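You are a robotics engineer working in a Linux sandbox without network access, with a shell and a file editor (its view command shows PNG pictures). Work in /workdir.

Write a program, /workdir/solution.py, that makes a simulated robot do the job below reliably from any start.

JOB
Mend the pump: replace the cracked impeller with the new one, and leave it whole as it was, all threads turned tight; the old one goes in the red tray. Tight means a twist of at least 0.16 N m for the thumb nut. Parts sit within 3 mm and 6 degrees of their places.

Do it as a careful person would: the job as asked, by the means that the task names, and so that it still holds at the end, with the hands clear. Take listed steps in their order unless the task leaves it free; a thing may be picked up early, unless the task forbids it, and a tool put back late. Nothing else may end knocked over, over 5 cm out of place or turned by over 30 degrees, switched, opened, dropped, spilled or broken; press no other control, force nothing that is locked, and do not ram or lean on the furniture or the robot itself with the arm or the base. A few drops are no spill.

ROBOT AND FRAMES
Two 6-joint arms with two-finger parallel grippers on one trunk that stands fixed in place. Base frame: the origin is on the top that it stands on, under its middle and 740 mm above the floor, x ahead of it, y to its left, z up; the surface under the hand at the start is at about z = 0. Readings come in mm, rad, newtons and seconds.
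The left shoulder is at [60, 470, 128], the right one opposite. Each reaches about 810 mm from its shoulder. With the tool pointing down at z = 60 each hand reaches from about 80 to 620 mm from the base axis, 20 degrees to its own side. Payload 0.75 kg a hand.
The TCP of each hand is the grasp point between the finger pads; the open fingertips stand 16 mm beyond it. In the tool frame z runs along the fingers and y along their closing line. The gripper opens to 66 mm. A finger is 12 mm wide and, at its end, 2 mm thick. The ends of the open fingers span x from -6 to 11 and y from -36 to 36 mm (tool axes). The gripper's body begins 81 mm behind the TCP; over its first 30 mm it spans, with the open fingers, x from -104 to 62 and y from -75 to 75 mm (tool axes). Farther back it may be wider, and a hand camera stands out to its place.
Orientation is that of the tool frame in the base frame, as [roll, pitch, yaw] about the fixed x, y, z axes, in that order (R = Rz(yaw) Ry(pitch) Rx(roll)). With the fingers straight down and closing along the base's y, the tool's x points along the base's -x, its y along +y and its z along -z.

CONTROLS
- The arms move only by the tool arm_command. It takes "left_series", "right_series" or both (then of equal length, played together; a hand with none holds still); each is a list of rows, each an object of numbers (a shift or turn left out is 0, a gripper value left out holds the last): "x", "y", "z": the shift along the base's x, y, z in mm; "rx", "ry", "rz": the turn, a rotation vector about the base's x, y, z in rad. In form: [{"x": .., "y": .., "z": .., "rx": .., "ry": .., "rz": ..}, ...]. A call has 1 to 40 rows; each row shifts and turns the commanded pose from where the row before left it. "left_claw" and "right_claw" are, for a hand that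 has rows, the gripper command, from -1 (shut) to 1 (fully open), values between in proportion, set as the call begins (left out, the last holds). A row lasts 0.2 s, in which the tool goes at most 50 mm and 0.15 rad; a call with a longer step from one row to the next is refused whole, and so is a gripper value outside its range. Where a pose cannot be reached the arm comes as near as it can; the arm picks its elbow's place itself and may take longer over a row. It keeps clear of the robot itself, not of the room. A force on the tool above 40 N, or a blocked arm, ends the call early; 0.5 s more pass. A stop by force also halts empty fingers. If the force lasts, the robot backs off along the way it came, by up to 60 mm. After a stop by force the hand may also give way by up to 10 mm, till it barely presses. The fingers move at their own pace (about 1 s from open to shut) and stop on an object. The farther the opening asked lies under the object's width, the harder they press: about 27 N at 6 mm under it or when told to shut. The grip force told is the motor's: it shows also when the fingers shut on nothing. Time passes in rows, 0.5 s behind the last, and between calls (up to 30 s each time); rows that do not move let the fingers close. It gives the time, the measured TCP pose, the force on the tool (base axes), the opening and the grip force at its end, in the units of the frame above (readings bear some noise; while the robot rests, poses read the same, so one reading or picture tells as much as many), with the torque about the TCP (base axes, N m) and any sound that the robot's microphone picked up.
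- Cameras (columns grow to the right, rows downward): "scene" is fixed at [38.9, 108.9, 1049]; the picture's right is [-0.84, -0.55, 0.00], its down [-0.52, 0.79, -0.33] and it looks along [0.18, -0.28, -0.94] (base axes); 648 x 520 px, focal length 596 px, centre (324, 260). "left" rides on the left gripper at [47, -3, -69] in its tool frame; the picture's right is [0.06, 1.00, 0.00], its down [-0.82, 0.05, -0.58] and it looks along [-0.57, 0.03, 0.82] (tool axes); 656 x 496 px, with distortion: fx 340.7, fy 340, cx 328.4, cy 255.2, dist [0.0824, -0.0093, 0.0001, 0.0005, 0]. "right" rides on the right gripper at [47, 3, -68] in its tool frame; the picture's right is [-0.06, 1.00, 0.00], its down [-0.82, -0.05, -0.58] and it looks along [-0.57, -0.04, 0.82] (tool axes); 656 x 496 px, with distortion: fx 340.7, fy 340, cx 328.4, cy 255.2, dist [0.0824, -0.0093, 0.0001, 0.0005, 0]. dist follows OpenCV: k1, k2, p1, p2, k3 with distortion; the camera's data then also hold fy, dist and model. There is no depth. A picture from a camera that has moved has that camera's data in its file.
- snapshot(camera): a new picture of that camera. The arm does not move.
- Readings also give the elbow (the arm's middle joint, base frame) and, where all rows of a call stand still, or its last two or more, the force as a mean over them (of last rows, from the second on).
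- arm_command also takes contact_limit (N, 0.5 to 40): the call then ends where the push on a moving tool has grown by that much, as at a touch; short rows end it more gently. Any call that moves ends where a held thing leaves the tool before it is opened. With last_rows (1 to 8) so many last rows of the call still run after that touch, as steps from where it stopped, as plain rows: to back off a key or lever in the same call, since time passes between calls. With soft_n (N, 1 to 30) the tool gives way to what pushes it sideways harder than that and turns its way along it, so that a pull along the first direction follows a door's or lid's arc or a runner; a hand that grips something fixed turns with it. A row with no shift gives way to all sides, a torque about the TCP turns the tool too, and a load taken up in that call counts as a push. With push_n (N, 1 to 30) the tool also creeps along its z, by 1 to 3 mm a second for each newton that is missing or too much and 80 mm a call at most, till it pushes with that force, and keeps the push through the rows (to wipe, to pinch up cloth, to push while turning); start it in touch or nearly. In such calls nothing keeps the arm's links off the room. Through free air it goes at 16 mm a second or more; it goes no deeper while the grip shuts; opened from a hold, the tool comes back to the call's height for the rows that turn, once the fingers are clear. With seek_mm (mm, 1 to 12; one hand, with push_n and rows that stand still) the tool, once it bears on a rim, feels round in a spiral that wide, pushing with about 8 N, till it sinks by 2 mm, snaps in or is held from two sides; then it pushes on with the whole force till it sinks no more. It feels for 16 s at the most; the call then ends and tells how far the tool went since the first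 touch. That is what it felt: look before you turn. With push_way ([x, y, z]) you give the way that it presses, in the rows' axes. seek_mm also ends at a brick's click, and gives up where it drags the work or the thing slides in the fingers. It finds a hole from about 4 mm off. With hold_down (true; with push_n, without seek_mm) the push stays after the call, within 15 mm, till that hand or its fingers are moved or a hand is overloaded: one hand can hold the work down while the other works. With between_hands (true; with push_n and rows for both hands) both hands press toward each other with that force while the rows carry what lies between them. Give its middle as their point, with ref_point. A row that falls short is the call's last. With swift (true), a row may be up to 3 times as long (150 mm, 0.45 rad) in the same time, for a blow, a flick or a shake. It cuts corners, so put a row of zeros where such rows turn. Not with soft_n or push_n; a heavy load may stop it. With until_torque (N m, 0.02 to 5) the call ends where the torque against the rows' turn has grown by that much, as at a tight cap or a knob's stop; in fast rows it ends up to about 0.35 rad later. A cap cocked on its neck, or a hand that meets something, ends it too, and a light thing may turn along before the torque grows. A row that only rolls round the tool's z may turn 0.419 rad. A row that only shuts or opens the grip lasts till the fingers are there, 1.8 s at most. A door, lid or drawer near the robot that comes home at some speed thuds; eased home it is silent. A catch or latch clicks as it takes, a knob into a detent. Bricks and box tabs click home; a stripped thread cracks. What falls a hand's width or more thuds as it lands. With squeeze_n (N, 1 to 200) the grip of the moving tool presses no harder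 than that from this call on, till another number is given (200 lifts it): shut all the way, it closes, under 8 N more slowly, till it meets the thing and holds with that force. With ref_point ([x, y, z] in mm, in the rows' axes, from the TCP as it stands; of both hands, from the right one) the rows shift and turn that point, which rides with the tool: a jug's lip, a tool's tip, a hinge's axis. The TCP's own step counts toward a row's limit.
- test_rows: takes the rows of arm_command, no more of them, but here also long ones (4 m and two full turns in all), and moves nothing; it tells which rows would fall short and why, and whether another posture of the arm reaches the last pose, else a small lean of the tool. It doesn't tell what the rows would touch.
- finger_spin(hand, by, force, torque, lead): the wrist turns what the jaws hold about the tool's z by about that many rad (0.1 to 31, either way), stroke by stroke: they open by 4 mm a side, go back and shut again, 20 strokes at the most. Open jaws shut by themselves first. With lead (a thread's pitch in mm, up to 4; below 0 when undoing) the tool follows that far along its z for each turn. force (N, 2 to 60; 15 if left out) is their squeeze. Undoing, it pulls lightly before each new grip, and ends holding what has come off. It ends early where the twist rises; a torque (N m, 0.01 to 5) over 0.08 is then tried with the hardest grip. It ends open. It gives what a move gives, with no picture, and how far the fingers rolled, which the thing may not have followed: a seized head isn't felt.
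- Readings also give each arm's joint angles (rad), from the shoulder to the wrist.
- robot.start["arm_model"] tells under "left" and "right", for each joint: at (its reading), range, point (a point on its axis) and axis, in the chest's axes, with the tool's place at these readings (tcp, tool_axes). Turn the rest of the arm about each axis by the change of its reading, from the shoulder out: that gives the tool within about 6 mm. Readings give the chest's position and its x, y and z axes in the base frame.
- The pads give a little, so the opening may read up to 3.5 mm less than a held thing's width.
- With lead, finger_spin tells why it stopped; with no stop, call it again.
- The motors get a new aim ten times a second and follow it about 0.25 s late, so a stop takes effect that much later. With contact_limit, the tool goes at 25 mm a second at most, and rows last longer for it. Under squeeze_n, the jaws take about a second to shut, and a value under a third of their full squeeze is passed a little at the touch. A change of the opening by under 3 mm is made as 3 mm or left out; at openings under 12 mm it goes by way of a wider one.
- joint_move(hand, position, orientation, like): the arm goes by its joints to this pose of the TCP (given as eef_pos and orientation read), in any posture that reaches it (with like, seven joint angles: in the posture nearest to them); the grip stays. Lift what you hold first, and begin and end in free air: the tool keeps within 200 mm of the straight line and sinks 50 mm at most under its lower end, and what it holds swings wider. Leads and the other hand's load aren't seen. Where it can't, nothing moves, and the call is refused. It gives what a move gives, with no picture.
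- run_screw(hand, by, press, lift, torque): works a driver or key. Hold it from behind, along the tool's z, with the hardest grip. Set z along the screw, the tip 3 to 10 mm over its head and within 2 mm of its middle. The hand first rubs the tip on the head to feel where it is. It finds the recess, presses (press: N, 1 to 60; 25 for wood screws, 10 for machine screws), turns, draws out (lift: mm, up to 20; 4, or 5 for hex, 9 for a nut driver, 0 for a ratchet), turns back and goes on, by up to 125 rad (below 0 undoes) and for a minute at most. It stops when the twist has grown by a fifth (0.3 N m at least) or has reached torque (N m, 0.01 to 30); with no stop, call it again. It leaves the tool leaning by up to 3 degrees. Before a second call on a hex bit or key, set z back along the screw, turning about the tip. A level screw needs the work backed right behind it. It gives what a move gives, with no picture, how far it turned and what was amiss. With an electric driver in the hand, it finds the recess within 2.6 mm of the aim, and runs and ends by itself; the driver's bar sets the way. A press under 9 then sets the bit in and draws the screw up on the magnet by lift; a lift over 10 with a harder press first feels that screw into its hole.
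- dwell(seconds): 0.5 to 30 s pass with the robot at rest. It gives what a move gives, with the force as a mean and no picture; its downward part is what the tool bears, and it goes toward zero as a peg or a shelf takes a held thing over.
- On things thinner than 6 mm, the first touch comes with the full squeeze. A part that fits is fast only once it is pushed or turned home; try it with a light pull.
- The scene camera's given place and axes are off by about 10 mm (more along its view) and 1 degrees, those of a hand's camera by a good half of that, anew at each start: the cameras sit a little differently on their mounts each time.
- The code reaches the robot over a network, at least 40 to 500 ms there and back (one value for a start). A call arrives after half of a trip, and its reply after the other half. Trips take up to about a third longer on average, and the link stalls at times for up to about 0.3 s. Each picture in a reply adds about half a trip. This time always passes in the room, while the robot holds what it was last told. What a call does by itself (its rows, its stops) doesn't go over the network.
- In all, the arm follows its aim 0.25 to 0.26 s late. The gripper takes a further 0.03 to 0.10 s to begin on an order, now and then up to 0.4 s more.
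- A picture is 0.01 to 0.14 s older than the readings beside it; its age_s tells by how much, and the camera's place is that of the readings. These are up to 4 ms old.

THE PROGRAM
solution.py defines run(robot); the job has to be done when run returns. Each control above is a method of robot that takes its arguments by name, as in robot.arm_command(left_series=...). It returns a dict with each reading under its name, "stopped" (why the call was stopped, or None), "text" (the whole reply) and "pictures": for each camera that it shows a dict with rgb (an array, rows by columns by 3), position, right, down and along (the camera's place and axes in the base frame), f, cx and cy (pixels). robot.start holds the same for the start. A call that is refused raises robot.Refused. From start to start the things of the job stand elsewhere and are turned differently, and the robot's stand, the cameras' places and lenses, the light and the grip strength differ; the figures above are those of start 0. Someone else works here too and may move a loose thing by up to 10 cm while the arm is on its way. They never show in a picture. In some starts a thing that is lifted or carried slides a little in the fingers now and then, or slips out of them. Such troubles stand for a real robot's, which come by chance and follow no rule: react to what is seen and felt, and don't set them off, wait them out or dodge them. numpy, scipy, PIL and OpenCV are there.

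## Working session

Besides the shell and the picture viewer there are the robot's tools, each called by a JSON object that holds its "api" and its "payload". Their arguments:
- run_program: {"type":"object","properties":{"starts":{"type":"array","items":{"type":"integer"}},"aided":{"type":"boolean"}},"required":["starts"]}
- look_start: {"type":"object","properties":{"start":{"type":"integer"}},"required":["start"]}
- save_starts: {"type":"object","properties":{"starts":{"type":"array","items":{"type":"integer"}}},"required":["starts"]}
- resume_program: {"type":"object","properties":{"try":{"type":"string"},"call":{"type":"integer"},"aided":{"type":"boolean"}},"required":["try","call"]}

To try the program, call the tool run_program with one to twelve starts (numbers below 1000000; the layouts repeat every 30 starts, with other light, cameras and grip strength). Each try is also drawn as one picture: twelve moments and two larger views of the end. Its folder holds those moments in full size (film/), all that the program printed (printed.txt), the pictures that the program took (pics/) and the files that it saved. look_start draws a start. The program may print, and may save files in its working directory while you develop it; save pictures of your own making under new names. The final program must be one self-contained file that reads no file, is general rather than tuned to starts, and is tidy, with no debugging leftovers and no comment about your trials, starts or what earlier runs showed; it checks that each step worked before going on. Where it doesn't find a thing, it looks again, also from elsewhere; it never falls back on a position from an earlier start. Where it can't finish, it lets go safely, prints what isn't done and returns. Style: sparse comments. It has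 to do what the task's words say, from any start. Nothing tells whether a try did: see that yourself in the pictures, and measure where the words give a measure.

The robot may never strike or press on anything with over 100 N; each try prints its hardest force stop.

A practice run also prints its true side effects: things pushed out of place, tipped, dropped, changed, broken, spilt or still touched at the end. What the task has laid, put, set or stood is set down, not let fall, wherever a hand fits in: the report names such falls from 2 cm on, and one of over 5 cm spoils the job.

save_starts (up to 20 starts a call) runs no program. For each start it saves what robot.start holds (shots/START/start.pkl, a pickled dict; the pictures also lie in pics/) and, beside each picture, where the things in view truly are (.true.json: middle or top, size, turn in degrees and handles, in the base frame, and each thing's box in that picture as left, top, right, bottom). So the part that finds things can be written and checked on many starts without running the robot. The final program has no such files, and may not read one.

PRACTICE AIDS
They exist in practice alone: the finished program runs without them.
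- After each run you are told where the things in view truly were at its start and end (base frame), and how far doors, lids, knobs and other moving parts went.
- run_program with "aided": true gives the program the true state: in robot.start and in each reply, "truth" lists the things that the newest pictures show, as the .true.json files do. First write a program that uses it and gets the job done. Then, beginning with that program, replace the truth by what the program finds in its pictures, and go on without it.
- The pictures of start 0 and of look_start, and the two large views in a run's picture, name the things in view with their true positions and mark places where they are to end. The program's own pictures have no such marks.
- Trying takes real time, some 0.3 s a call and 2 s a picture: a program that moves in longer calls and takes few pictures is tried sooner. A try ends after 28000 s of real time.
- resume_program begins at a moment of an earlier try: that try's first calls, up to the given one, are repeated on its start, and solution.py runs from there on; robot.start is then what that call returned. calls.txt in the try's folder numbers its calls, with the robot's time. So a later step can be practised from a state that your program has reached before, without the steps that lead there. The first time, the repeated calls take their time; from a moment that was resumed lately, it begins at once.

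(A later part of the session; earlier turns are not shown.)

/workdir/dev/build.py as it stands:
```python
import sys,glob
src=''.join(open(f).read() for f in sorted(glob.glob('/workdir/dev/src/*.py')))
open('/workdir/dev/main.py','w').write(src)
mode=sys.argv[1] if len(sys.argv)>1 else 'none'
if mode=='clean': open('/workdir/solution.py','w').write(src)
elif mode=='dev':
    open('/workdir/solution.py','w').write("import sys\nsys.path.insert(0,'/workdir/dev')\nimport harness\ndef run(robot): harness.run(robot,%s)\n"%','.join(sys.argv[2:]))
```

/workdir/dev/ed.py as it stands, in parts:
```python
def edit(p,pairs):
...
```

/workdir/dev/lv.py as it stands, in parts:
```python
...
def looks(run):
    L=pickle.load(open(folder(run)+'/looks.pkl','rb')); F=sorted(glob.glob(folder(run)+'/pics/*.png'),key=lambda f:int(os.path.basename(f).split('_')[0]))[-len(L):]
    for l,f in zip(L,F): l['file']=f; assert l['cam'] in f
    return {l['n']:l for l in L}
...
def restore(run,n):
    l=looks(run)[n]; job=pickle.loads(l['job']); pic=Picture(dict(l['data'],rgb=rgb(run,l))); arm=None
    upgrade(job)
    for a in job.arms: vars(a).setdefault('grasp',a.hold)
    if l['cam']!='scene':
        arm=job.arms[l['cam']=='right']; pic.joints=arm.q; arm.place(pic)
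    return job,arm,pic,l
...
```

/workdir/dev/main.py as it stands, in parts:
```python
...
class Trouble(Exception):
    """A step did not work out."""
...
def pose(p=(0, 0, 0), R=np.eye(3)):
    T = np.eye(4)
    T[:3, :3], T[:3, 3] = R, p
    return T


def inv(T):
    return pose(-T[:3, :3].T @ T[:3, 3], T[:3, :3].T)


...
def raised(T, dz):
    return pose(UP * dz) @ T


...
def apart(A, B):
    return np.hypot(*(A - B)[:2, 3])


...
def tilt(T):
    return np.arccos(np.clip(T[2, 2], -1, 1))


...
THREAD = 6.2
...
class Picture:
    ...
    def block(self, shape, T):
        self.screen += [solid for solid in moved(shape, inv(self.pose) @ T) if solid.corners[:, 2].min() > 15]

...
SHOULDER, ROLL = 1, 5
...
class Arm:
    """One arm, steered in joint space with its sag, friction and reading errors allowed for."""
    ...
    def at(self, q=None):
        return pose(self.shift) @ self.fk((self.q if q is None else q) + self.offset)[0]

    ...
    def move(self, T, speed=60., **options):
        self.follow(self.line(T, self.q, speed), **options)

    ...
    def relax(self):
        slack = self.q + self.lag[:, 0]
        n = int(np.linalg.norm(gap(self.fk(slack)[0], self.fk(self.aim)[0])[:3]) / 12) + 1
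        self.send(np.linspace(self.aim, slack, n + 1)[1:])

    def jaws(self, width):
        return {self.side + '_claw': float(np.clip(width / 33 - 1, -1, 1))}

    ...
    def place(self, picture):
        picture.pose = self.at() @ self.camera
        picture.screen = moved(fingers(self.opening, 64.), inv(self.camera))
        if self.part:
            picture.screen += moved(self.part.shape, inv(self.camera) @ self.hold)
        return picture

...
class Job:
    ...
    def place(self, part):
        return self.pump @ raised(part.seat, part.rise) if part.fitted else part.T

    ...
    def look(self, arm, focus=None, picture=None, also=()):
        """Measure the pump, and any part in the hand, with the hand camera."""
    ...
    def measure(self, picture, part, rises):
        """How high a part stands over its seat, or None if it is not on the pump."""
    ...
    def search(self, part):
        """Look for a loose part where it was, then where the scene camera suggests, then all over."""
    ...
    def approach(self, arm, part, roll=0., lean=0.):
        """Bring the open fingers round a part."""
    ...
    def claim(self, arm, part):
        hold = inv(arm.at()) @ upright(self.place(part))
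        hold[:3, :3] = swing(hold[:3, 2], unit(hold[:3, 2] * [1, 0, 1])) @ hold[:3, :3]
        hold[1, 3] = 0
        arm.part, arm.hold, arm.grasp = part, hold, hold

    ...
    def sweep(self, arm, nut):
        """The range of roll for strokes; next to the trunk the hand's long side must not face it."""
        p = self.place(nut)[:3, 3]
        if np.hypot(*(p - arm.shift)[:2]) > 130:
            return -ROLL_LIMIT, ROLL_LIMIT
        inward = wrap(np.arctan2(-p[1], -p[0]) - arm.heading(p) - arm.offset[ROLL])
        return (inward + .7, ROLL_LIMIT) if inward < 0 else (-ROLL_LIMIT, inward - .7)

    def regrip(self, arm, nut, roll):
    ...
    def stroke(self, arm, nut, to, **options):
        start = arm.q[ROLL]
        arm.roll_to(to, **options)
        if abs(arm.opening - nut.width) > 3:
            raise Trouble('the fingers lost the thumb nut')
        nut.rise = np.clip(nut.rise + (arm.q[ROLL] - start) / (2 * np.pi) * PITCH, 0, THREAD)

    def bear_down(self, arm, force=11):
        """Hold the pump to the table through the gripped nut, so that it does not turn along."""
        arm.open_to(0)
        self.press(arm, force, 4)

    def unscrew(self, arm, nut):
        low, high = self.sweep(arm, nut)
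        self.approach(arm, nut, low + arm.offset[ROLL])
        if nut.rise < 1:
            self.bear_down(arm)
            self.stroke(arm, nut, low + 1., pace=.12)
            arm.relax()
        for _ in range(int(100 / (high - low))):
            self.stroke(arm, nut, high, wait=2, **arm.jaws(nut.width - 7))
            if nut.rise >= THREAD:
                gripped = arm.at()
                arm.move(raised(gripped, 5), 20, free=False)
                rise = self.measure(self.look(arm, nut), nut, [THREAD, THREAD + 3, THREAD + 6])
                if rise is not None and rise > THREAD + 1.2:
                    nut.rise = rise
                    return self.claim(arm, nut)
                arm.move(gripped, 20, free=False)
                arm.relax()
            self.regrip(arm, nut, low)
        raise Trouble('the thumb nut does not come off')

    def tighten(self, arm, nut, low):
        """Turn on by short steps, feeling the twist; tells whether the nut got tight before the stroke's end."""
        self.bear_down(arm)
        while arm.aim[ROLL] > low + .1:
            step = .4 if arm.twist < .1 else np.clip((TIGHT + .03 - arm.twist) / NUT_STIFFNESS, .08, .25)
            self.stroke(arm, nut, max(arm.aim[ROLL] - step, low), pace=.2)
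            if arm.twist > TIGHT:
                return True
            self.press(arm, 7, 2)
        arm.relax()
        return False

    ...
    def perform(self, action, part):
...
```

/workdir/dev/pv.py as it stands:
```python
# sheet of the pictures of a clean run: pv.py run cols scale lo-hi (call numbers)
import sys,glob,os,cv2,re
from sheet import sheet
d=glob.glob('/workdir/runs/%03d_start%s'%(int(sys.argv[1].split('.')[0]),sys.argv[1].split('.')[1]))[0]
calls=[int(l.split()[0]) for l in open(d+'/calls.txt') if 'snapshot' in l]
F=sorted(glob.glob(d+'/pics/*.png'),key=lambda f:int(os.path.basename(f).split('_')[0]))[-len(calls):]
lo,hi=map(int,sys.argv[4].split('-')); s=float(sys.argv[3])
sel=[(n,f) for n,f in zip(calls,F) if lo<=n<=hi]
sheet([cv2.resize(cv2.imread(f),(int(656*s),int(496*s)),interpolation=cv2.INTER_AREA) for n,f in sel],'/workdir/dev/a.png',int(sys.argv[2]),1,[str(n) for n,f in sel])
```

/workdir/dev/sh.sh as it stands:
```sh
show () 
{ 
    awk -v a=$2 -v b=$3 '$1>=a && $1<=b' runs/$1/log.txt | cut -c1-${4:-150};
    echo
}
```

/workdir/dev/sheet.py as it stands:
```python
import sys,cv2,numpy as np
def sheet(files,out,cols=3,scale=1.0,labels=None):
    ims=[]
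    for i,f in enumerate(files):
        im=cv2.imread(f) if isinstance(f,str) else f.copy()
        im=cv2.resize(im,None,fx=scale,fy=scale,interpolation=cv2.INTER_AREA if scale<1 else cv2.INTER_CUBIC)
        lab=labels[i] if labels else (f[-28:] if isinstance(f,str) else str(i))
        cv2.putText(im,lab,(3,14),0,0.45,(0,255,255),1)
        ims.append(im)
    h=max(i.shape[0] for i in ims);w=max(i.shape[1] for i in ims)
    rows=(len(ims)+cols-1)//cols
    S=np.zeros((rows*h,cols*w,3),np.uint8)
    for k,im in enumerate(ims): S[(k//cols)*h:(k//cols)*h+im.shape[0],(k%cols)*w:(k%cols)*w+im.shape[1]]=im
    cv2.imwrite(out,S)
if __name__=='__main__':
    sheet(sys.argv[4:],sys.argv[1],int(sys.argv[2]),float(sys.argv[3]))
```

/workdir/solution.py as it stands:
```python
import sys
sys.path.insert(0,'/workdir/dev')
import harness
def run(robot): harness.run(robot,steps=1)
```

```bash
cd /workdir && cp dev/solution_061.py solution.py; . dev/sh.sh; show 062_start163 17 75 150 | sed 's/thumb_n\[14[0-9],-3[0-9],93\][^ ]*//'; sed -n 15,60p runs/061_start163/calls.txt | tr '\n' ';'; echo; sed -n 15,66p runs/062_start163/calls.txt | tr '\n' ';'
```

```text
 17   36   unscrew
 17   36   approach
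 18   42    travel [174.   57.7 155.6] err [ 0.4 -1.4  0.4 -0.1 -0.2  0.1] push -0.9
 19   42    look l sc 0.88 [156.6   9.7   0.4] yaw -112.2 tilt 0.0 tcp [173.9  59.9 155. ] drain_p[168,13,49]/-112/0
 19   42    measure thumb nut sc 0.88 -0.58 believed 0.00 thumb_n[182,64,93]/-112/0 
 20   44    move [176.3  57.9 135.4] err [-2.5  0.4  0.5 -0.1  0.3 -0. ] push 2.8
 21   45    settle 1 [-2.5  0.4  0.5 -0.1  0.3 -0. ] -> [ 0.3 -1.5  1.9 -0.8 -0.2 -0.4]
 22   47    move [176.3  57.9 111.4] err [ 1.1  1.4  0.2  0.1 -0.4  0.1] push 1.9
 23   47    look l sc 0.78 [156.3   9.6   0.2] yaw -112.1 tilt 0.1 tcp [175.5  56.9 111. ] drain_p[168,13,49]/-112/0
 23   47    measure thumb nut sc 0.78 0.45 believed 0.00 thumb_n[182,64,93]/-112/0 
 24   48    settle 1 [ 0.6  0.9  0.1  0.1 -0.3  0.2] -> [ 0.  -0.3  2.  -0.1 -0.3  0.1]
 25   49   bear_down
 27   52    dip 5.0 z 109.0 push 7.8 op 25.3
 28   53    dip 2.6 z 108.9 push 9.4 op 25.3
 29   54    dip 2.0 z 109.0 push 12.3 op 25.3
 30   56    roll -1.80 at -1.81 twist -0.03 push 13.0 op 25.3
 32   60    roll 2.80 at 2.79 twist -0.03 push 5.5 op 25.3
 33   64    roll -2.80 at -2.79 twist -0.02 push -0.9 op 35.3
 34   64    look l sc 0.78 [156.8   9.2  -0. ] yaw -111.9 tilt 0.1 tcp [176.7  56.7 110.3] drain_p[168,13,49]/-112/0
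 34   64    measure thumb nut sc 0.78 1.21 believed 0.89 thumb_n[182,63,94]/-151/0 
 35   69    roll 2.80 at 2.79 twist -0.01 push -0.5 op 25.2
 36   73    roll -2.80 at -2.79 twist 0.01 push -0.2 op 35.2
 37   73    look l sc 0.78 [157.    9.    0.1] yaw -111.8 tilt 0.1 tcp [175.4  56.  111.2] drain_p[168,13,49]/-112/0
 37   73    measure thumb nut sc 0.78 1.99 believed 1.78 thumb_n[182,63,95]/169/0 
 38   74    settle 1 [ 1.1  1.5  1.6  0.2 -0.3  0.2] -> [ 0.3 -0.1  0.1  0.1 -0.2  0.5]
 40   80    roll 2.80 at 2.79 twist -0.06 push -0.2 op 25.5
 41   84    roll -2.80 at -2.79 twist -0.02 push -0.1 op 35.5
 42   84    look l sc 0.78 [157.    9.    0.1] yaw -111.9 tilt 0.1 tcp [176.5  56.5 114.5] drain_p[168,13,49]/-112/0
 42   84    measure thumb nut sc 0.78 2.91 believed 2.67 thumb_n[182,63,96]/129/0 
 43   88    roll 2.80 at 2.79 twist 0.00 push 1.0 op 25.1
 44   92    roll -2.80 at -2.79 twist 0.05 push 2.4 op 35.1
 45   92    look l sc 0.81 [158.8   7.8   0.2] yaw -110.3 tilt 0.1 tcp [176.9  56.3 115.2] drain_p[169,12,49]/-110/0
 45   92    measure thumb nut sc 0.81 3.72 believed 3.55 thumb_n[182,63,97]/90/0 
 46   97    roll 2.80 at 2.78 twist -0.03 push 2.6 op 25.3
 47  101    roll -2.80 at -2.79 twist -0.03 push -0.1 op 35.3
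 48  101    look l sc 0.80 [158.9   7.8   0.1] yaw -110.2 tilt 0.1 tcp [176.7  56.2 115.6] drain_p[169,12,49]/-110/0
 48  101    measure thumb nut sc 0.80 4.63 believed 4.44 thumb_n[182,63,98]/50/0 
 49  106    roll 2.80 at 2.79 twist -0.01 push 4.5 op 25.4
 50  110    roll -2.80 at -2.78 twist 0.00 push 1.2 op 35.4
 51  110    look l sc 0.80 [158.1   7.8   0.2] yaw -110.4 tilt 0.1 tcp [176.9  55.7 115.9] drain_p[169,12,49]/-110/0
 51  110    measure thumb nut sc 0.80 5.52 believed 5.33 thumb_n[182,63,99]/10/0 
 52  114    roll 2.80 at 2.78 twist 0.00 push 3.0 op 25.5
 53  115    move [176.7  56.  121.3] err [ 0.1  0.1 -0.3 -0.  -0.  -0.6] push -2.6
 54  115    look l sc 0.58 [156.1   7.3   6.7] yaw -110.6 tilt 1.2 tcp [176.7  55.8 121.6] drain_p[169,12,49]/-110/0
 54  115    measure thumb nut sc 0.58 5.62 believed 6.20 thumb_n[182,62,105]/-30/1 
 55  117    move [176.7  56.  116.3] err [ 0.1  0.   0.2  0.2  0.1 -0.3] push 6.2
 57  122    roll -2.80 at -2.79 twist 0.01 push -1.3 op 35.5
 58  122    look l sc 0.78 [158.4   8.2  -0.1] yaw -110.6 tilt 0.0 tcp [177.2  55.2 116.4] drain_p[169,12,49]/-110/0
 58  122    measure thumb nut sc 0.78 6.18 believed 6.20 thumb_n[182,63,99]/-31/0 
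 61  125    settle 3 [-0.5  1.9  0.6  1.1  0.4  0. ] -> [0.2 0.7 0.2 0.8 0.2 0.1]
 63  130    roll 2.80 at 2.78 twist -0.01 push 0.8 op 25.5
 64  131    move [176.5  56.1 122.4] err [-0.   0.4 -0.1  0.   0.1 -0.5] push -2.6
 65  131    look l sc 0.63 [156.7   6.7   6.3] yaw -110.5 tilt 1.0 tcp [176.5  55.6 122.5] drain_p[169,12,49]/-110/0
 65  131    measure thumb nut sc 0.63 6.05 believed 6.20 thumb_n[182,62,105]/-70/1 
 66  133    move [176.5  56.1 117.4] err [-0.2  0.1  0.2  0.2  0.1 -0.2] push 3.8
 68  138    roll -2.80 at -2.79 twist 0.02 push 0.2 op 35.5
 69  138    look l sc 0.80 [158.7   7.5   0. ] yaw -110.4 tilt 0.1 tcp [177.2  55.1 117.5] drain_p[170,12,49]/-110/0
 69  138    measure thumb nut sc 0.80 6.16 believed 6.20 thumb_n[182,62,99]/-70/0 
 70  140    settle 1 [-0.2  1.5 -0.3  1.4  0.6  0. ] -> [ 0.2  0.3 -0.5  1.1  0.6 -0.5]
 72  144    roll 2.80 at 2.79 twist 0.00 push -0.2 op 25.4
 73  146    move [177.2  56.4 123.2] err [ 0.1  0.3  0.7 -0.1  0.  -0.2] push -2.2
 74  146    look l sc 0.65 [157.3   6.5   5.3] yaw -110.6 tilt 0.9 tcp [177.1  56.1 122.5] drain_p[170,11,49]/-110/0
 74  146    measure thumb nut sc 0.65 6.05 believed 6.20 thumb_n[183,62,105]/-110/1 
 75  147    move [177.2  56.4 118.2] err [-0.1  0.2  0.1  0.1 -0.   0.1] push 3.8

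15 31.5 s arm_command;16 31.6 s snapshot;17 34.6 s joint_move;18 41.2 s arm_command;19 41.4 s snapshot;20 43.2 s arm_command;21 45.4 s arm_command;22 45.5 s snapshot;23 46.7 s arm_command;24 48.4 s arm_command;25 49.4 s arm_command;26 50.3 s arm_command;27 52.8 s arm_command;28 53.8 s arm_command;29 57.2 s arm_command;30 61.2 s arm_command;31 61.4 s snapshot;32 65.8 s arm_command;33 69.9 s arm_command;34 70.0 s snapshot;35 74.4 s arm_command;36 78.9 s arm_command;37 79.0 s snapshot;38 83.4 s arm_command;39 87.4 s arm_command;40 87.5 s snapshot;41 91.9 s arm_command;42 95.9 s arm_command;43 96.0 s snapshot;44 100.5 s arm_command;45 104.5 s arm_command;46 104.6 s snapshot;47 106.0 s arm_command;48 106.8 s arm_command;49 111.0 s arm_command;50 112.3 s arm_command;51 112.4 s snapshot;52 114.0 s arm_command;53 114.8 s arm_command;54 118.8 s arm_command;55 119.0 s snapshot;56 123.5 s arm_command;57 124.8 s arm_command;58 124.9 s snapshot;59 126.3 s arm_command;60 128.0 s arm_command;
15 32.6 s arm_command;16 32.8 s snapshot;17 35.7 s joint_move;18 42.3 s arm_command;19 42.4 s snapshot;20 44.2 s arm_command;21 45.0 s arm_command;22 47.0 s arm_command;23 47.1 s snapshot;24 48.4 s arm_command;25 49.2 s arm_command;26 50.8 s arm_command;27 51.8 s arm_command;28 52.7 s arm_command;29 53.5 s arm_command;30 55.9 s arm_command;31 57.0 s arm_command;32 60.4 s arm_command;33 64.4 s arm_command;34 64.6 s snapshot;35 69.0 s arm_command;36 73.1 s arm_command;37 73.2 s snapshot;38 74.5 s arm_command;39 75.3 s arm_command;40 79.5 s arm_command;41 83.9 s arm_command;42 84.0 s snapshot;43 88.5 s arm_command;44 92.5 s arm_command;45 92.6 s snapshot;46 97.0 s arm_command;47 101.1 s arm_command;48 101.2 s snapshot;49 105.6 s arm_command;50 109.6 s arm_command;51 109.8 s snapshot;52 114.2 s arm_command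;53 115.4 s arm_command;54 115.5 s snapshot;55 117.1 s arm_command;56 117.9 s arm_command;57 122.2 s arm_command;58 122.3 s snapshot;59 123.5 s arm_command;60 124.4 s arm_command;61 125.2 s arm_command;62 126.0 s arm_command;63 130.1 s arm_command;64 131.3 s arm_command;65 131.4 s snapshot;66 133.0 s arm_command;
```

```bash
cd /workdir && . dev/sh.sh; show 062_start163 76 100 150 | sed 's/thumb_n\[14[0-9],-3[0-9],93\][^ ]*//'; python - <<'E'
import glob,re
# number of test lifts per nut in the logged runs
for f in sorted(glob.glob('/workdir/runs/0[3-6]*/log.txt')):
    out=[];cur=None
    for l in open(f):
        if l[9:].strip()=='unscrew': cur=[]; out.append(cur); mv=0
        elif l[9:].strip() in('lift','recover'): cur=None
        elif cur is not None:
            m=re.search(r'look . sc \S+ \[ *\S+ +\S+ +(\S+?) *\] yaw \S+ tilt (\S+)',l)
            if m: z=m.groups()
            m=re.search(r'measure thumb nut sc \S+ (\S+) believed 6.20',l)
            if m: cur.append('%s(z%s)'%(m.group(1),z[0]))
    for c in out:
        if len(c)>1: print(f[14:26],c)
    if out: print(f[14:26],len(out),end='; ')
E
```

```text
 77  152    roll -2.80 at -2.79 twist 0.01 push 0.0 op 35.3
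 78  152    look l sc 0.81 [158.7   7.1   0. ] yaw -110.7 tilt 0.2 tcp [177.6  55.6 118.3] drain_p[170,11,49]/-111/0
 78  152    measure thumb nut sc 0.81 6.2 believed 6.20 thumb_n[183,62,99]/-110/0 
 79  157    roll 2.80 at 2.79 twist 0.01 push -0.3 op 25.4
 80  158    move [177.4  55.4 123.8] err [-0.1  0.2  0.4 -0.2 -0.1 -0.2] push -2.4
 81  158    look l sc 0.65 [157.4   6.7   5.2] yaw -111.0 tilt 1.0 tcp [177.6  55.1 123.4] drain_p[170,11,49]/-111/0
 81  158    measure thumb nut sc 0.65 6.3 believed 6.20 thumb_n[183,61,104]/-149/1 
 82  160    move [177.4  55.4 118.8] err [-0.1  0.3 -1.9  0.1  0.1  0.1] push 0.2
 84  165    roll -2.80 at -2.79 twist 0.00 push -1.2 op 35.4
 85  165    look l sc 0.79 [158.7   7.    0.2] yaw -111.1 tilt 0.2 tcp [177.8  54.9 121.2] drain_p[170,11,49]/-111/0
 85  165    measure thumb nut sc 0.79 6.11 believed 6.20 thumb_n[183,62,99]/-151/0 
 86  167    settle 1 [-0.3  1.  -3.9  1.7  0.9  0. ] -> [-0.1  0.9 -1.5  0.4  0.5 -3.9]
 88  172    roll 2.80 at 2.79 twist 0.03 push 0.3 op 25.3
 89  173    move [178.4  53.  123.4] err [-0.4  0.9  0.1  0.   0.1 -0.1] push -2.6
 90  173    look l sc 0.70 [159.7   6.2  -0.2] yaw -111.7 tilt 0.0 tcp [178.7  51.8 123.4] drain_p[170,10,49]/-111/0
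 90  173    measure thumb nut sc 0.70 11.75 believed 6.20 thumb_n[184,60,105]/165/1 
 90  173   lift
 91  175    move [178.7  51.8 132.1] err [-0.3  0.7  0.1  0.  -0.  -0.1] push -2.3
 92  175    check_hold sc 0.70 hold [-2.4  0.1 33.9] tilt 0.2 op 25.3 thumb_n[185,59,113]/165/1 
 92  175    check_hold sc 0.70 hold [-2.4  0.1 33.9] tilt 0.2 op 25.3 thumb_n[185,59,113]/165/1 
 92  175    look l sc 0.91 [159.8   6.3  -0.3] yaw -111.7 tilt 0.0 tcp [179.   51.1 132. ] drain_p[170,10,49]/-111/0
 92  175   spot [240. 360.]
 92  175   carry
 93  183    travel [238.  361.  103.9] err [-0.2  1.  -0.8  0.7  0.3  0.1] push 1.7
 94  183    check_hold sc 0.91 hold [-2.3  0.  33.9] tilt 0.2 op 25.3 thumb_n[241,363,83]/51/1 
 94  183   set_down
 95  185    move [238.1 361.   41.9] err [-0.1 -0.3 -0.6 -0.3  0.1  0.4] push 2.6
 96  187    move [238.1 361.   32.9] err [-0.6  0.6 -2.8 -0.1 -0.  -0.5] push 23.3
 96  187   release
 99  191    move [238.7 360.7  71.3] err [-1.7  0.8 -2.6  0.2  0.5 -0.1] push -2.7
100  191    match thumb nut [240.5 360.3   1. ] yaw 135 tilt 0 sc 0.75 share 1.00 thumb_n[240,365,16]/52/0 
100  191 == take off thumb nut
100  191 ## end; real 288 s, pictures 27 todo 9

031_start105 2; 031_start106 2; 031_start107 ['7.23(z-1.4)', '6.04(z-0.3)', '10.45(z-0.4)']
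031_start107 2; 031_start109 2; 031_start110 2; 031_start112 2; 031_start113 2; 031_start114 2; 031_start115 ['5.84(z4.6)', '6.29(z0.3)', '13.36(z-1.3)']
031_start115 2; 031_start94/ 3; 031_start95/ 2; 031_start98/ 2; 044_start107 2; 044_start109 2; 044_start110 2; 044_start81/ 2; 044_start86/ 2; 044_start87/ 2; 044_start88/ 2; 044_start89/ 2; 044_start90/ 2; 044_start91/ 2; 044_start93/ 2; 044_start98/ 2; 057_start144 2; 059_start144 2; 059_start145 2; 062_start163 ['5.62(z6.7)', '6.18(z-0.1)', '6.05(z6.3)', '6.16(z0.)', '6.05(z5.3)', '6.2(z0.)', '6.3(z5.2)', '6.11(z0.2)', '11.75(z-0.2)']
062_start163 1; 
```

```bash
cd /workdir && cat > solution.py <<'E'
import numpy as np
from scipy.spatial.transform import Rotation
def show(robot,tag,r):
    s=robot.snapshot(camera='left')
    print(tag,r and (r['left_eef_pos'],r['left_orientation'],r['left_wrist_force'],r['left_torque'],r['left_opening']),[(t['name'][:7],t['centre'],t['yaw'],t['tilt']) for t in s['truth'] if t['name'].startswith('drain') or t['name'].startswith('thumb') and t['centre'][1]>30],[l for l in (r or s)['text'].split('\n') if 'heard' in l])
def run(robot):
    r=robot.arm_command(left_series=[{}])
    show(robot,'start',r)
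    z=Rotation.from_euler('xyz',r['left_orientation']).as_matrix()[:,2]
    row=dict(zip(('rx','ry','rz'),(-.4*z).tolist()))
    r=robot.arm_command(left_series=[{},{},row,row],left_claw=18.3/33-1); show(robot,0,r)
    for k in range(4):
        r=robot.arm_command(left_series=[row]*3); show(robot,k+1,r)
E
```

```text
(no output)
```

{"api": "resume_program", "payload": {"try": "061_start163", "call": 55, "aided": true}}

```text
start 163: the program ran to its end; ended at 128 s after 12 calls; force stops 0; side effects: pump nut0 is still touched; picture: runs/063_start163/film.png
truly, at the start (base frame, mm): drain pump middle [168.0, 13.0, 49.0], turned -112.0 degrees; new impeller middle [88.0, 237.0, 20.0], turned -164.0 degrees; pump cover middle [163.0, 15.0, 100.0], turned -112.0 degrees; thumb nut middle [182.0, 64.0, 93.0], turned -112.0 degrees; thumb nut middle [144.0, -33.0, 93.0], turned -112.0 degrees; red tray top [74.0, -190.0, 4.0], turned -68.0 degrees; pump leaflet middle [454.0, -166.0, 133.0], turned -89.0 degrees; small red t-shirt middle [296.0, 204.0, 11.0], its own corners (two of the hem, then the upper outer ends) [[405.0, 231.0, 12.0], [405.0, 157.0, 8.0], [326.0, 138.0, 9.0], [324.0, 269.0, 11.0]], the middle of its top edge [408.0, 209.0, 8.0], 27% lying open; spares tray middle [88.0, 237.0, 7.0], turned -74.0 degrees; red tray middle [74.0, -190.0, 7.0], turned -68.0 degrees
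truly, at the end (base frame, mm): drain pump middle [215.0, 20.0, 49.0], turned -57.0 degrees; new impeller middle [88.0, 237.0, 20.0], turned -164.0 degrees; pump cover middle [210.0, 17.0, 100.0], turned -57.0 degrees; shaft cap middle [210.0, 17.0, 96.0], turned -57.0 degrees; thumb nut middle [182.0, 61.0, 99.0], turned -93.0 degrees; red tray top [74.0, -190.0, 4.0], turned -68.0 degrees; small red t-shirt middle [296.0, 204.0, 11.0], its own corners (two of the hem, then the upper outer ends) [[405.0, 231.0, 12.0], [405.0, 157.0, 8.0], [326.0, 138.0, 9.0], [324.0, 269.0, 11.0]], the middle of its top edge [408.0, 209.0, 8.0], 27% lying open; spares tray middle [88.0, 237.0, 7.0], turned -74.0 degrees; red tray middle [74.0, -190.0, 7.0], turned -68.0 degrees; pump leaflet middle [454.0, -166.0, 133.0], turned -89.0 degrees
start ([181.2, 58.0, 117.8], [-3.124, -0.038, -0.96], [-0.3, 0.5, 1.1], [0.0, 0.0, 0.03], 35.4) [('drain p', [170.0, 14.0, 49.0], -110.0, 0), ('thumb n', [183.0, 64.0, 99.0], -33.0, 0)] []
0 ([178.8, 58.3, 118.0], [3.138, -0.051, -0.183], [-1.2, 1.2, -0.5], [-0.12, 0.0, 0.01], 25.4) [('drain p', [191.0, 14.0, 49.0], -85.0, 0), ('thumb n', [181.0, 65.0, 100.0], -3.0, 0)] []
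1 ([178.3, 58.4, 122.7], [3.103, -0.03, 1.019], [-2.5, 3.9, -2.3], [-0.13, 0.03, 0.03], 25.4) [('drain p', [191.0, 14.0, 49.0], -85.0, 0), ('thumb n', [181.0, 65.0, 104.0], 65.0, 1)] []
2 ([178.3, 58.3, 123.2], [3.115, 0.002, 2.218], [-0.8, 3.1, -1.0], [-0.14, -0.05, 0.04], 25.4) [('drain p', [191.0, 14.0, 49.0], -85.0, 0), ('thumb n', [181.0, 65.0, 105.0], 134.0, 1)] []
3 ([179.5, 57.1, 121.8], [-3.14, 0.003, -2.866], [-1.3, 0.1, 1.6], [0.19, 0.05, -0.01], 25.4) [('drain p', [191.0, 14.0, 49.0], -85.0, 0), ('thumb n', [182.0, 64.0, 104.0], -157.0, 2)] []
4 ([180.2, 54.2, 117.8], [-3.123, -0.021, -1.697], [1.1, -4.6, 2.7], [-0.1, -0.14, -0.56], 25.2) [('drain p', [215.0, 20.0, 49.0], -57.0, 0), ('thumb n', [182.0, 61.0, 99.0], -93.0, 0)] []
```

```bash
cd /workdir/dev && cp solution_061.py ../solution.py; sed -n 222,262p ../runs/061_start167/calls.txt | tr '\n' ';'; python pv.py 61.167 4 .5 222-275
```

```text
222 397.6 s arm_command;223 399.3 s arm_command;224 401.1 s arm_command;225 401.3 s snapshot;226 404.7 s arm_command;227 404.9 s snapshot;228 407.3 s arm_command;229 409.4 s arm_command;230 409.6 s snapshot;231 410.7 s arm_command;232 411.6 s arm_command;233 412.6 s arm_command;234 413.6 s arm_command;235 414.5 s arm_command;236 416.2 s arm_command;237 418.1 s arm_command;238 418.3 s snapshot;239 420.2 s arm_command;240 421.4 s arm_command;241 423.3 s arm_command;242 424.6 s arm_command;243 425.6 s joint_move;244 428.7 s arm_command;245 428.9 s snapshot;246 431.7 s arm_command;247 431.9 s snapshot;248 434.2 s joint_move;249 439.0 s arm_command;250 439.2 s snapshot;251 441.7 s joint_move;252 447.4 s arm_command;253 447.6 s snapshot;254 450.4 s arm_command;255 450.6 s snapshot;256 453.0 s arm_command;257 455.1 s arm_command;258 455.3 s snapshot;259 456.4 s arm_command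;260 457.4 s arm_command;261 459.3 s arm_command;262 461.2 s arm_command;
```

View /workdir/dev/a.png

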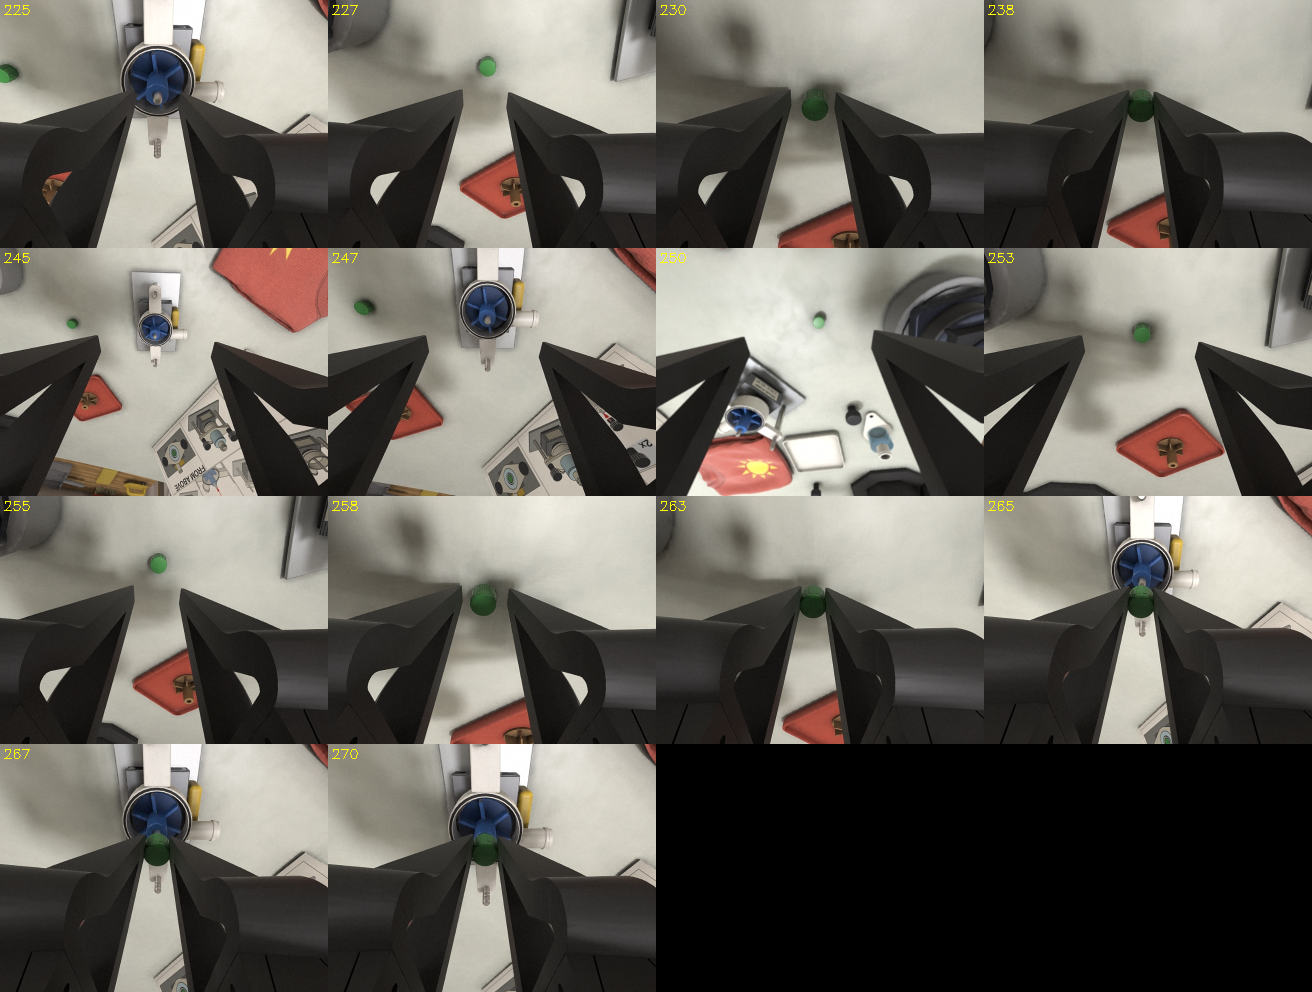

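```bash
cd /workdir/dev && cat > /tmp/e.py <<'E'
from ed import edit
edit('d_job.py',[
(("    def unscrew(self, arm, nut):","    def tighten("),
'''    def comes_off(self, arm, nut):
        """Lift the gripped nut a little and look whether the pump stays behind."""
        gripped = arm.at()
        arm.move(raised(gripped, 6), 20, free=False)
        picture = arm.picture()
        picture.block(nut.shape, arm.at() @ inv(gripped) @ self.place(nut))
        rise = self.measure(self.look(arm, nut, picture), nut, THREAD + np.array([6, 3, 0]))
        if rise is not None and rise > THREAD + 1.2:
            nut.rise = rise
            return True
        arm.move(gripped, 20, free=False)
        arm.relax()
        return False

    def unscrew(self, arm, nut):
        low, high = self.sweep(arm, nut)
        self.approach(arm, nut, low + arm.offset[ROLL])
        for strokes in range(int(100 / (high - low))):
            if not strokes or nut.rise >= THREAD:  # it may be tight, or bind on the start of the thread
                self.bear_down(arm)
                self.stroke(arm, nut, low + 1., pace=.12)
                arm.relax()
            if nut.rise < THREAD:
                self.stroke(arm, nut, high, wait=2, **arm.jaws(nut.width - 7))
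            if nut.rise >= THREAD and self.comes_off(arm, nut):
                return self.claim(arm, nut)
            self.regrip(arm, nut, low)
        raise Trouble('the thumb nut does not come off')

'''),
])
E
PYTHONPATH=. python /tmp/e.py && python build.py none && cat > an44.py <<'E'
from lv import *
import main
def upg(job):
    for a in job.arms: a.sights=[(0,a.q,pose())]*3
Arm.learn=lambda *a:None
for d in sorted(glob.glob('/workdir/runs/0[3-6]*/looks.pkl')):
    run='%d.%s'%(int(d[14:17]),d.split('start')[1].split('/')[0])
    try: L=looks(run)
    except Exception as e: continue
    for n,l in L.items():
        st=l['stack']
        if 'unscrew' in st and 'sight' not in st and 'approach' not in st:
            out=[]
            for mode in (0,1):
                job,arm,pic,l=restore(run,n); upg(job)
                nut=min((p for p in job.nuts if p.fitted),key=lambda p:apart(job.place(p),arm.at()))
                if mode: pic.block(nut.shape,raised(job.place(nut),5))
                try:
                    r=job.measure(job.look(arm,nut,pic),nut,THREAD+np.array([6,3,0] if mode else [0,3,6])); out.append('%5s z%5.1f t%.1f'%(r and round(r,1),job.pump[2,3],57*tilt(job.pump)))
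                except Trouble as e: out.append(str(e))
            print(run,n,' | '.join(out),'<<<' if any(o.startswith('the') or o.startswith(' None') or float(o[:5])<8.5 for o in out) else '')
E
python an44.py > /tmp/o.txt 2>&1; wc -l /tmp/o.txt; grep "<<<\|Error" /tmp/o.txt; awk '{print $(NF-3)}' /tmp/o.txt | head -0; tail -12 /tmp/o.txt
```

```text
8 /tmp/o.txt
AttributeError: 'Arm' object has no attribute 'squeeze'
Traceback (most recent call last):
  File "/workdir/dev/an44.py", line 19, in <module>
    r=job.measure(job.look(arm,nut,pic),nut,THREAD+np.array([6,3,0] if mode else [0,3,6])); out.append('%5s z%5.1f t%.1f'%(r and round(r,1),job.pump[2,3],57*tilt(job.pump)))
                  ~~~~~~~~^^^^^^^^^^^^^
  File "/workdir/dev/main.py", line 949, in look
    slack = 1 if arm.squeeze > 5 else 2
                 ^^^^^^^^^^^
AttributeError: 'Arm' object has no attribute 'squeeze'awk: cmd. line:1: (FILENAME=/tmp/o.txt FNR=4) fatal: attempt to access field -2
```

```bash
cd /workdir/dev && sed -i 's/a.sights=\[(0,a.q,pose())\]\*3/a.sights=[(0,a.q,pose())]*3; a.squeeze=20/' an44.py && python an44.py > /tmp/o.txt 2>&1; wc -l /tmp/o.txt; grep "<<<\|Error" /tmp/o.txt; tail -14 /tmp/o.txt
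```

```text
62 /tmp/o.txt
31.107 115   7.3 z -1.7 t2.0 |  10.1 z -0.6 t0.9 <<<
31.115 52   5.8 z  4.6 t0.1 |  10.8 z -0.8 t0.5 <<<
62.163 54   5.6 z  6.7 t1.2 |  11.6 z -0.1 t0.2 <<<
62.163 65   6.1 z  6.3 t1.0 |  11.9 z -0.3 t0.1 <<<
62.163 74   6.0 z  5.3 t0.9 |  11.6 z -1.0 t0.0 <<<
62.163 81   6.3 z  5.2 t0.9 |  11.4 z -1.1 t0.6 <<<
44.93 99  11.9 z -0.6 t0.0 |  12.0 z -0.7 t0.0 
44.98 51  10.9 z  0.1 t0.0 |  10.9 z -0.5 t0.7 
44.98 98  10.9 z  0.3 t0.1 |  10.9 z  0.3 t0.1 
57.144 53  10.9 z  0.7 t0.0 |  10.9 z  0.7 t0.0 
57.144 101  12.3 z -0.5 t0.0 |  12.3 z  0.2 t0.8 
59.144 54  12.2 z  1.0 t0.0 |  12.3 z  1.0 t0.0 
59.144 103  11.4 z -1.2 t0.1 |  11.4 z  0.2 t1.0 
59.145 54  11.6 z  0.2 t0.1 |  11.8 z -0.1 t0.3 
59.145 109  10.8 z  0.1 t0.1 |  11.1 z  0.3 t0.7 
62.163 54   5.6 z  6.7 t1.2 |  11.6 z -0.1 t0.2 <<<
62.163 65   6.1 z  6.3 t1.0 |  11.9 z -0.3 t0.1 <<<
62.163 74   6.0 z  5.3 t0.9 |  11.6 z -1.0 t0.0 <<<
62.163 81   6.3 z  5.2 t0.9 |  11.4 z -1.1 t0.6 <<<
62.163 90  11.7 z -0.3 t0.0 |  11.9 z -1.1 t0.6 
```

```bash
cd /workdir/dev && cat > x8.py <<'E'
import main
main.THREAD=5.3
job.perform('take off',job.nuts[1] if job.todo[0][1] is job.nuts[1] else job.nuts[0])
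main.THREAD=6.2
job.perform(*job.todo[1])
E
python build.py dev resume=\'062_start163\' n=16 script=\'x8.py\'
```

```text
(no output)
```

{"api": "resume_program", "payload": {"try": "062_start163", "call": 16, "aided": true}}

```text
start 163: the program ran to its end; ended at 318 s after 168 calls; force stops 0; side effects: none; picture: runs/064_start163/film.png
truly, at the start (base frame, mm): drain pump middle [168.0, 13.0, 49.0], turned -112.0 degrees; new impeller middle [88.0, 237.0, 20.0], turned -164.0 degrees; pump cover middle [163.0, 15.0, 100.0], turned -112.0 degrees; thumb nut middle [182.0, 64.0, 93.0], turned -112.0 degrees; thumb nut middle [144.0, -33.0, 93.0], turned -112.0 degrees; red tray top [74.0, -190.0, 4.0], turned -68.0 degrees; pump leaflet middle [454.0, -166.0, 133.0], turned -89.0 degrees; small red t-shirt middle [296.0, 204.0, 11.0], its own corners (two of the hem, then the upper outer ends) [[405.0, 231.0, 12.0], [405.0, 157.0, 8.0], [326.0, 138.0, 9.0], [324.0, 269.0, 11.0]], the middle of its top edge [408.0, 209.0, 8.0], 27% lying open; spares tray middle [88.0, 237.0, 7.0], turned -74.0 degrees; red tray middle [74.0, -190.0, 7.0], turned -68.0 degrees
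truly, at the end (base frame, mm): drain pump middle [182.0, 27.0, 49.0], turned -115.0 degrees; pump cover middle [177.0, 29.0, 100.0], turned -115.0 degrees; thumb nut middle [237.0, 368.0, 16.0], turned 68.0 degrees; thumb nut middle [239.0, -126.0, 16.0], turned 153.0 degrees; red tray top [74.0, -190.0, 4.0], turned -68.0 degrees; red tray middle [74.0, -190.0, 7.0], turned -68.0 degrees; pump leaflet middle [454.0, -166.0, 133.0], turned -89.0 degrees; small red t-shirt middle [296.0, 204.0, 11.0], its own corners (two of the hem, then the upper outer ends) [[405.0, 231.0, 12.0], [405.0, 157.0, 8.0], [326.0, 138.0, 9.0], [324.0, 269.0, 11.0]], the middle of its top edge [408.0, 209.0, 8.0], 27% lying open; spares tray middle [88.0, 237.0, 7.0], turned -74.0 degrees
95 Trouble: the thumb nut does not come off the pump.
184 end; real 491 s, pictures 37 todo 10
```

```bash
cd /workdir/dev; . ./sh.sh; show 064_start163 45 130
```

```text
awk: fatal: cannot open file `runs/064_start163/log.txt' for reading: No such file or directory
```

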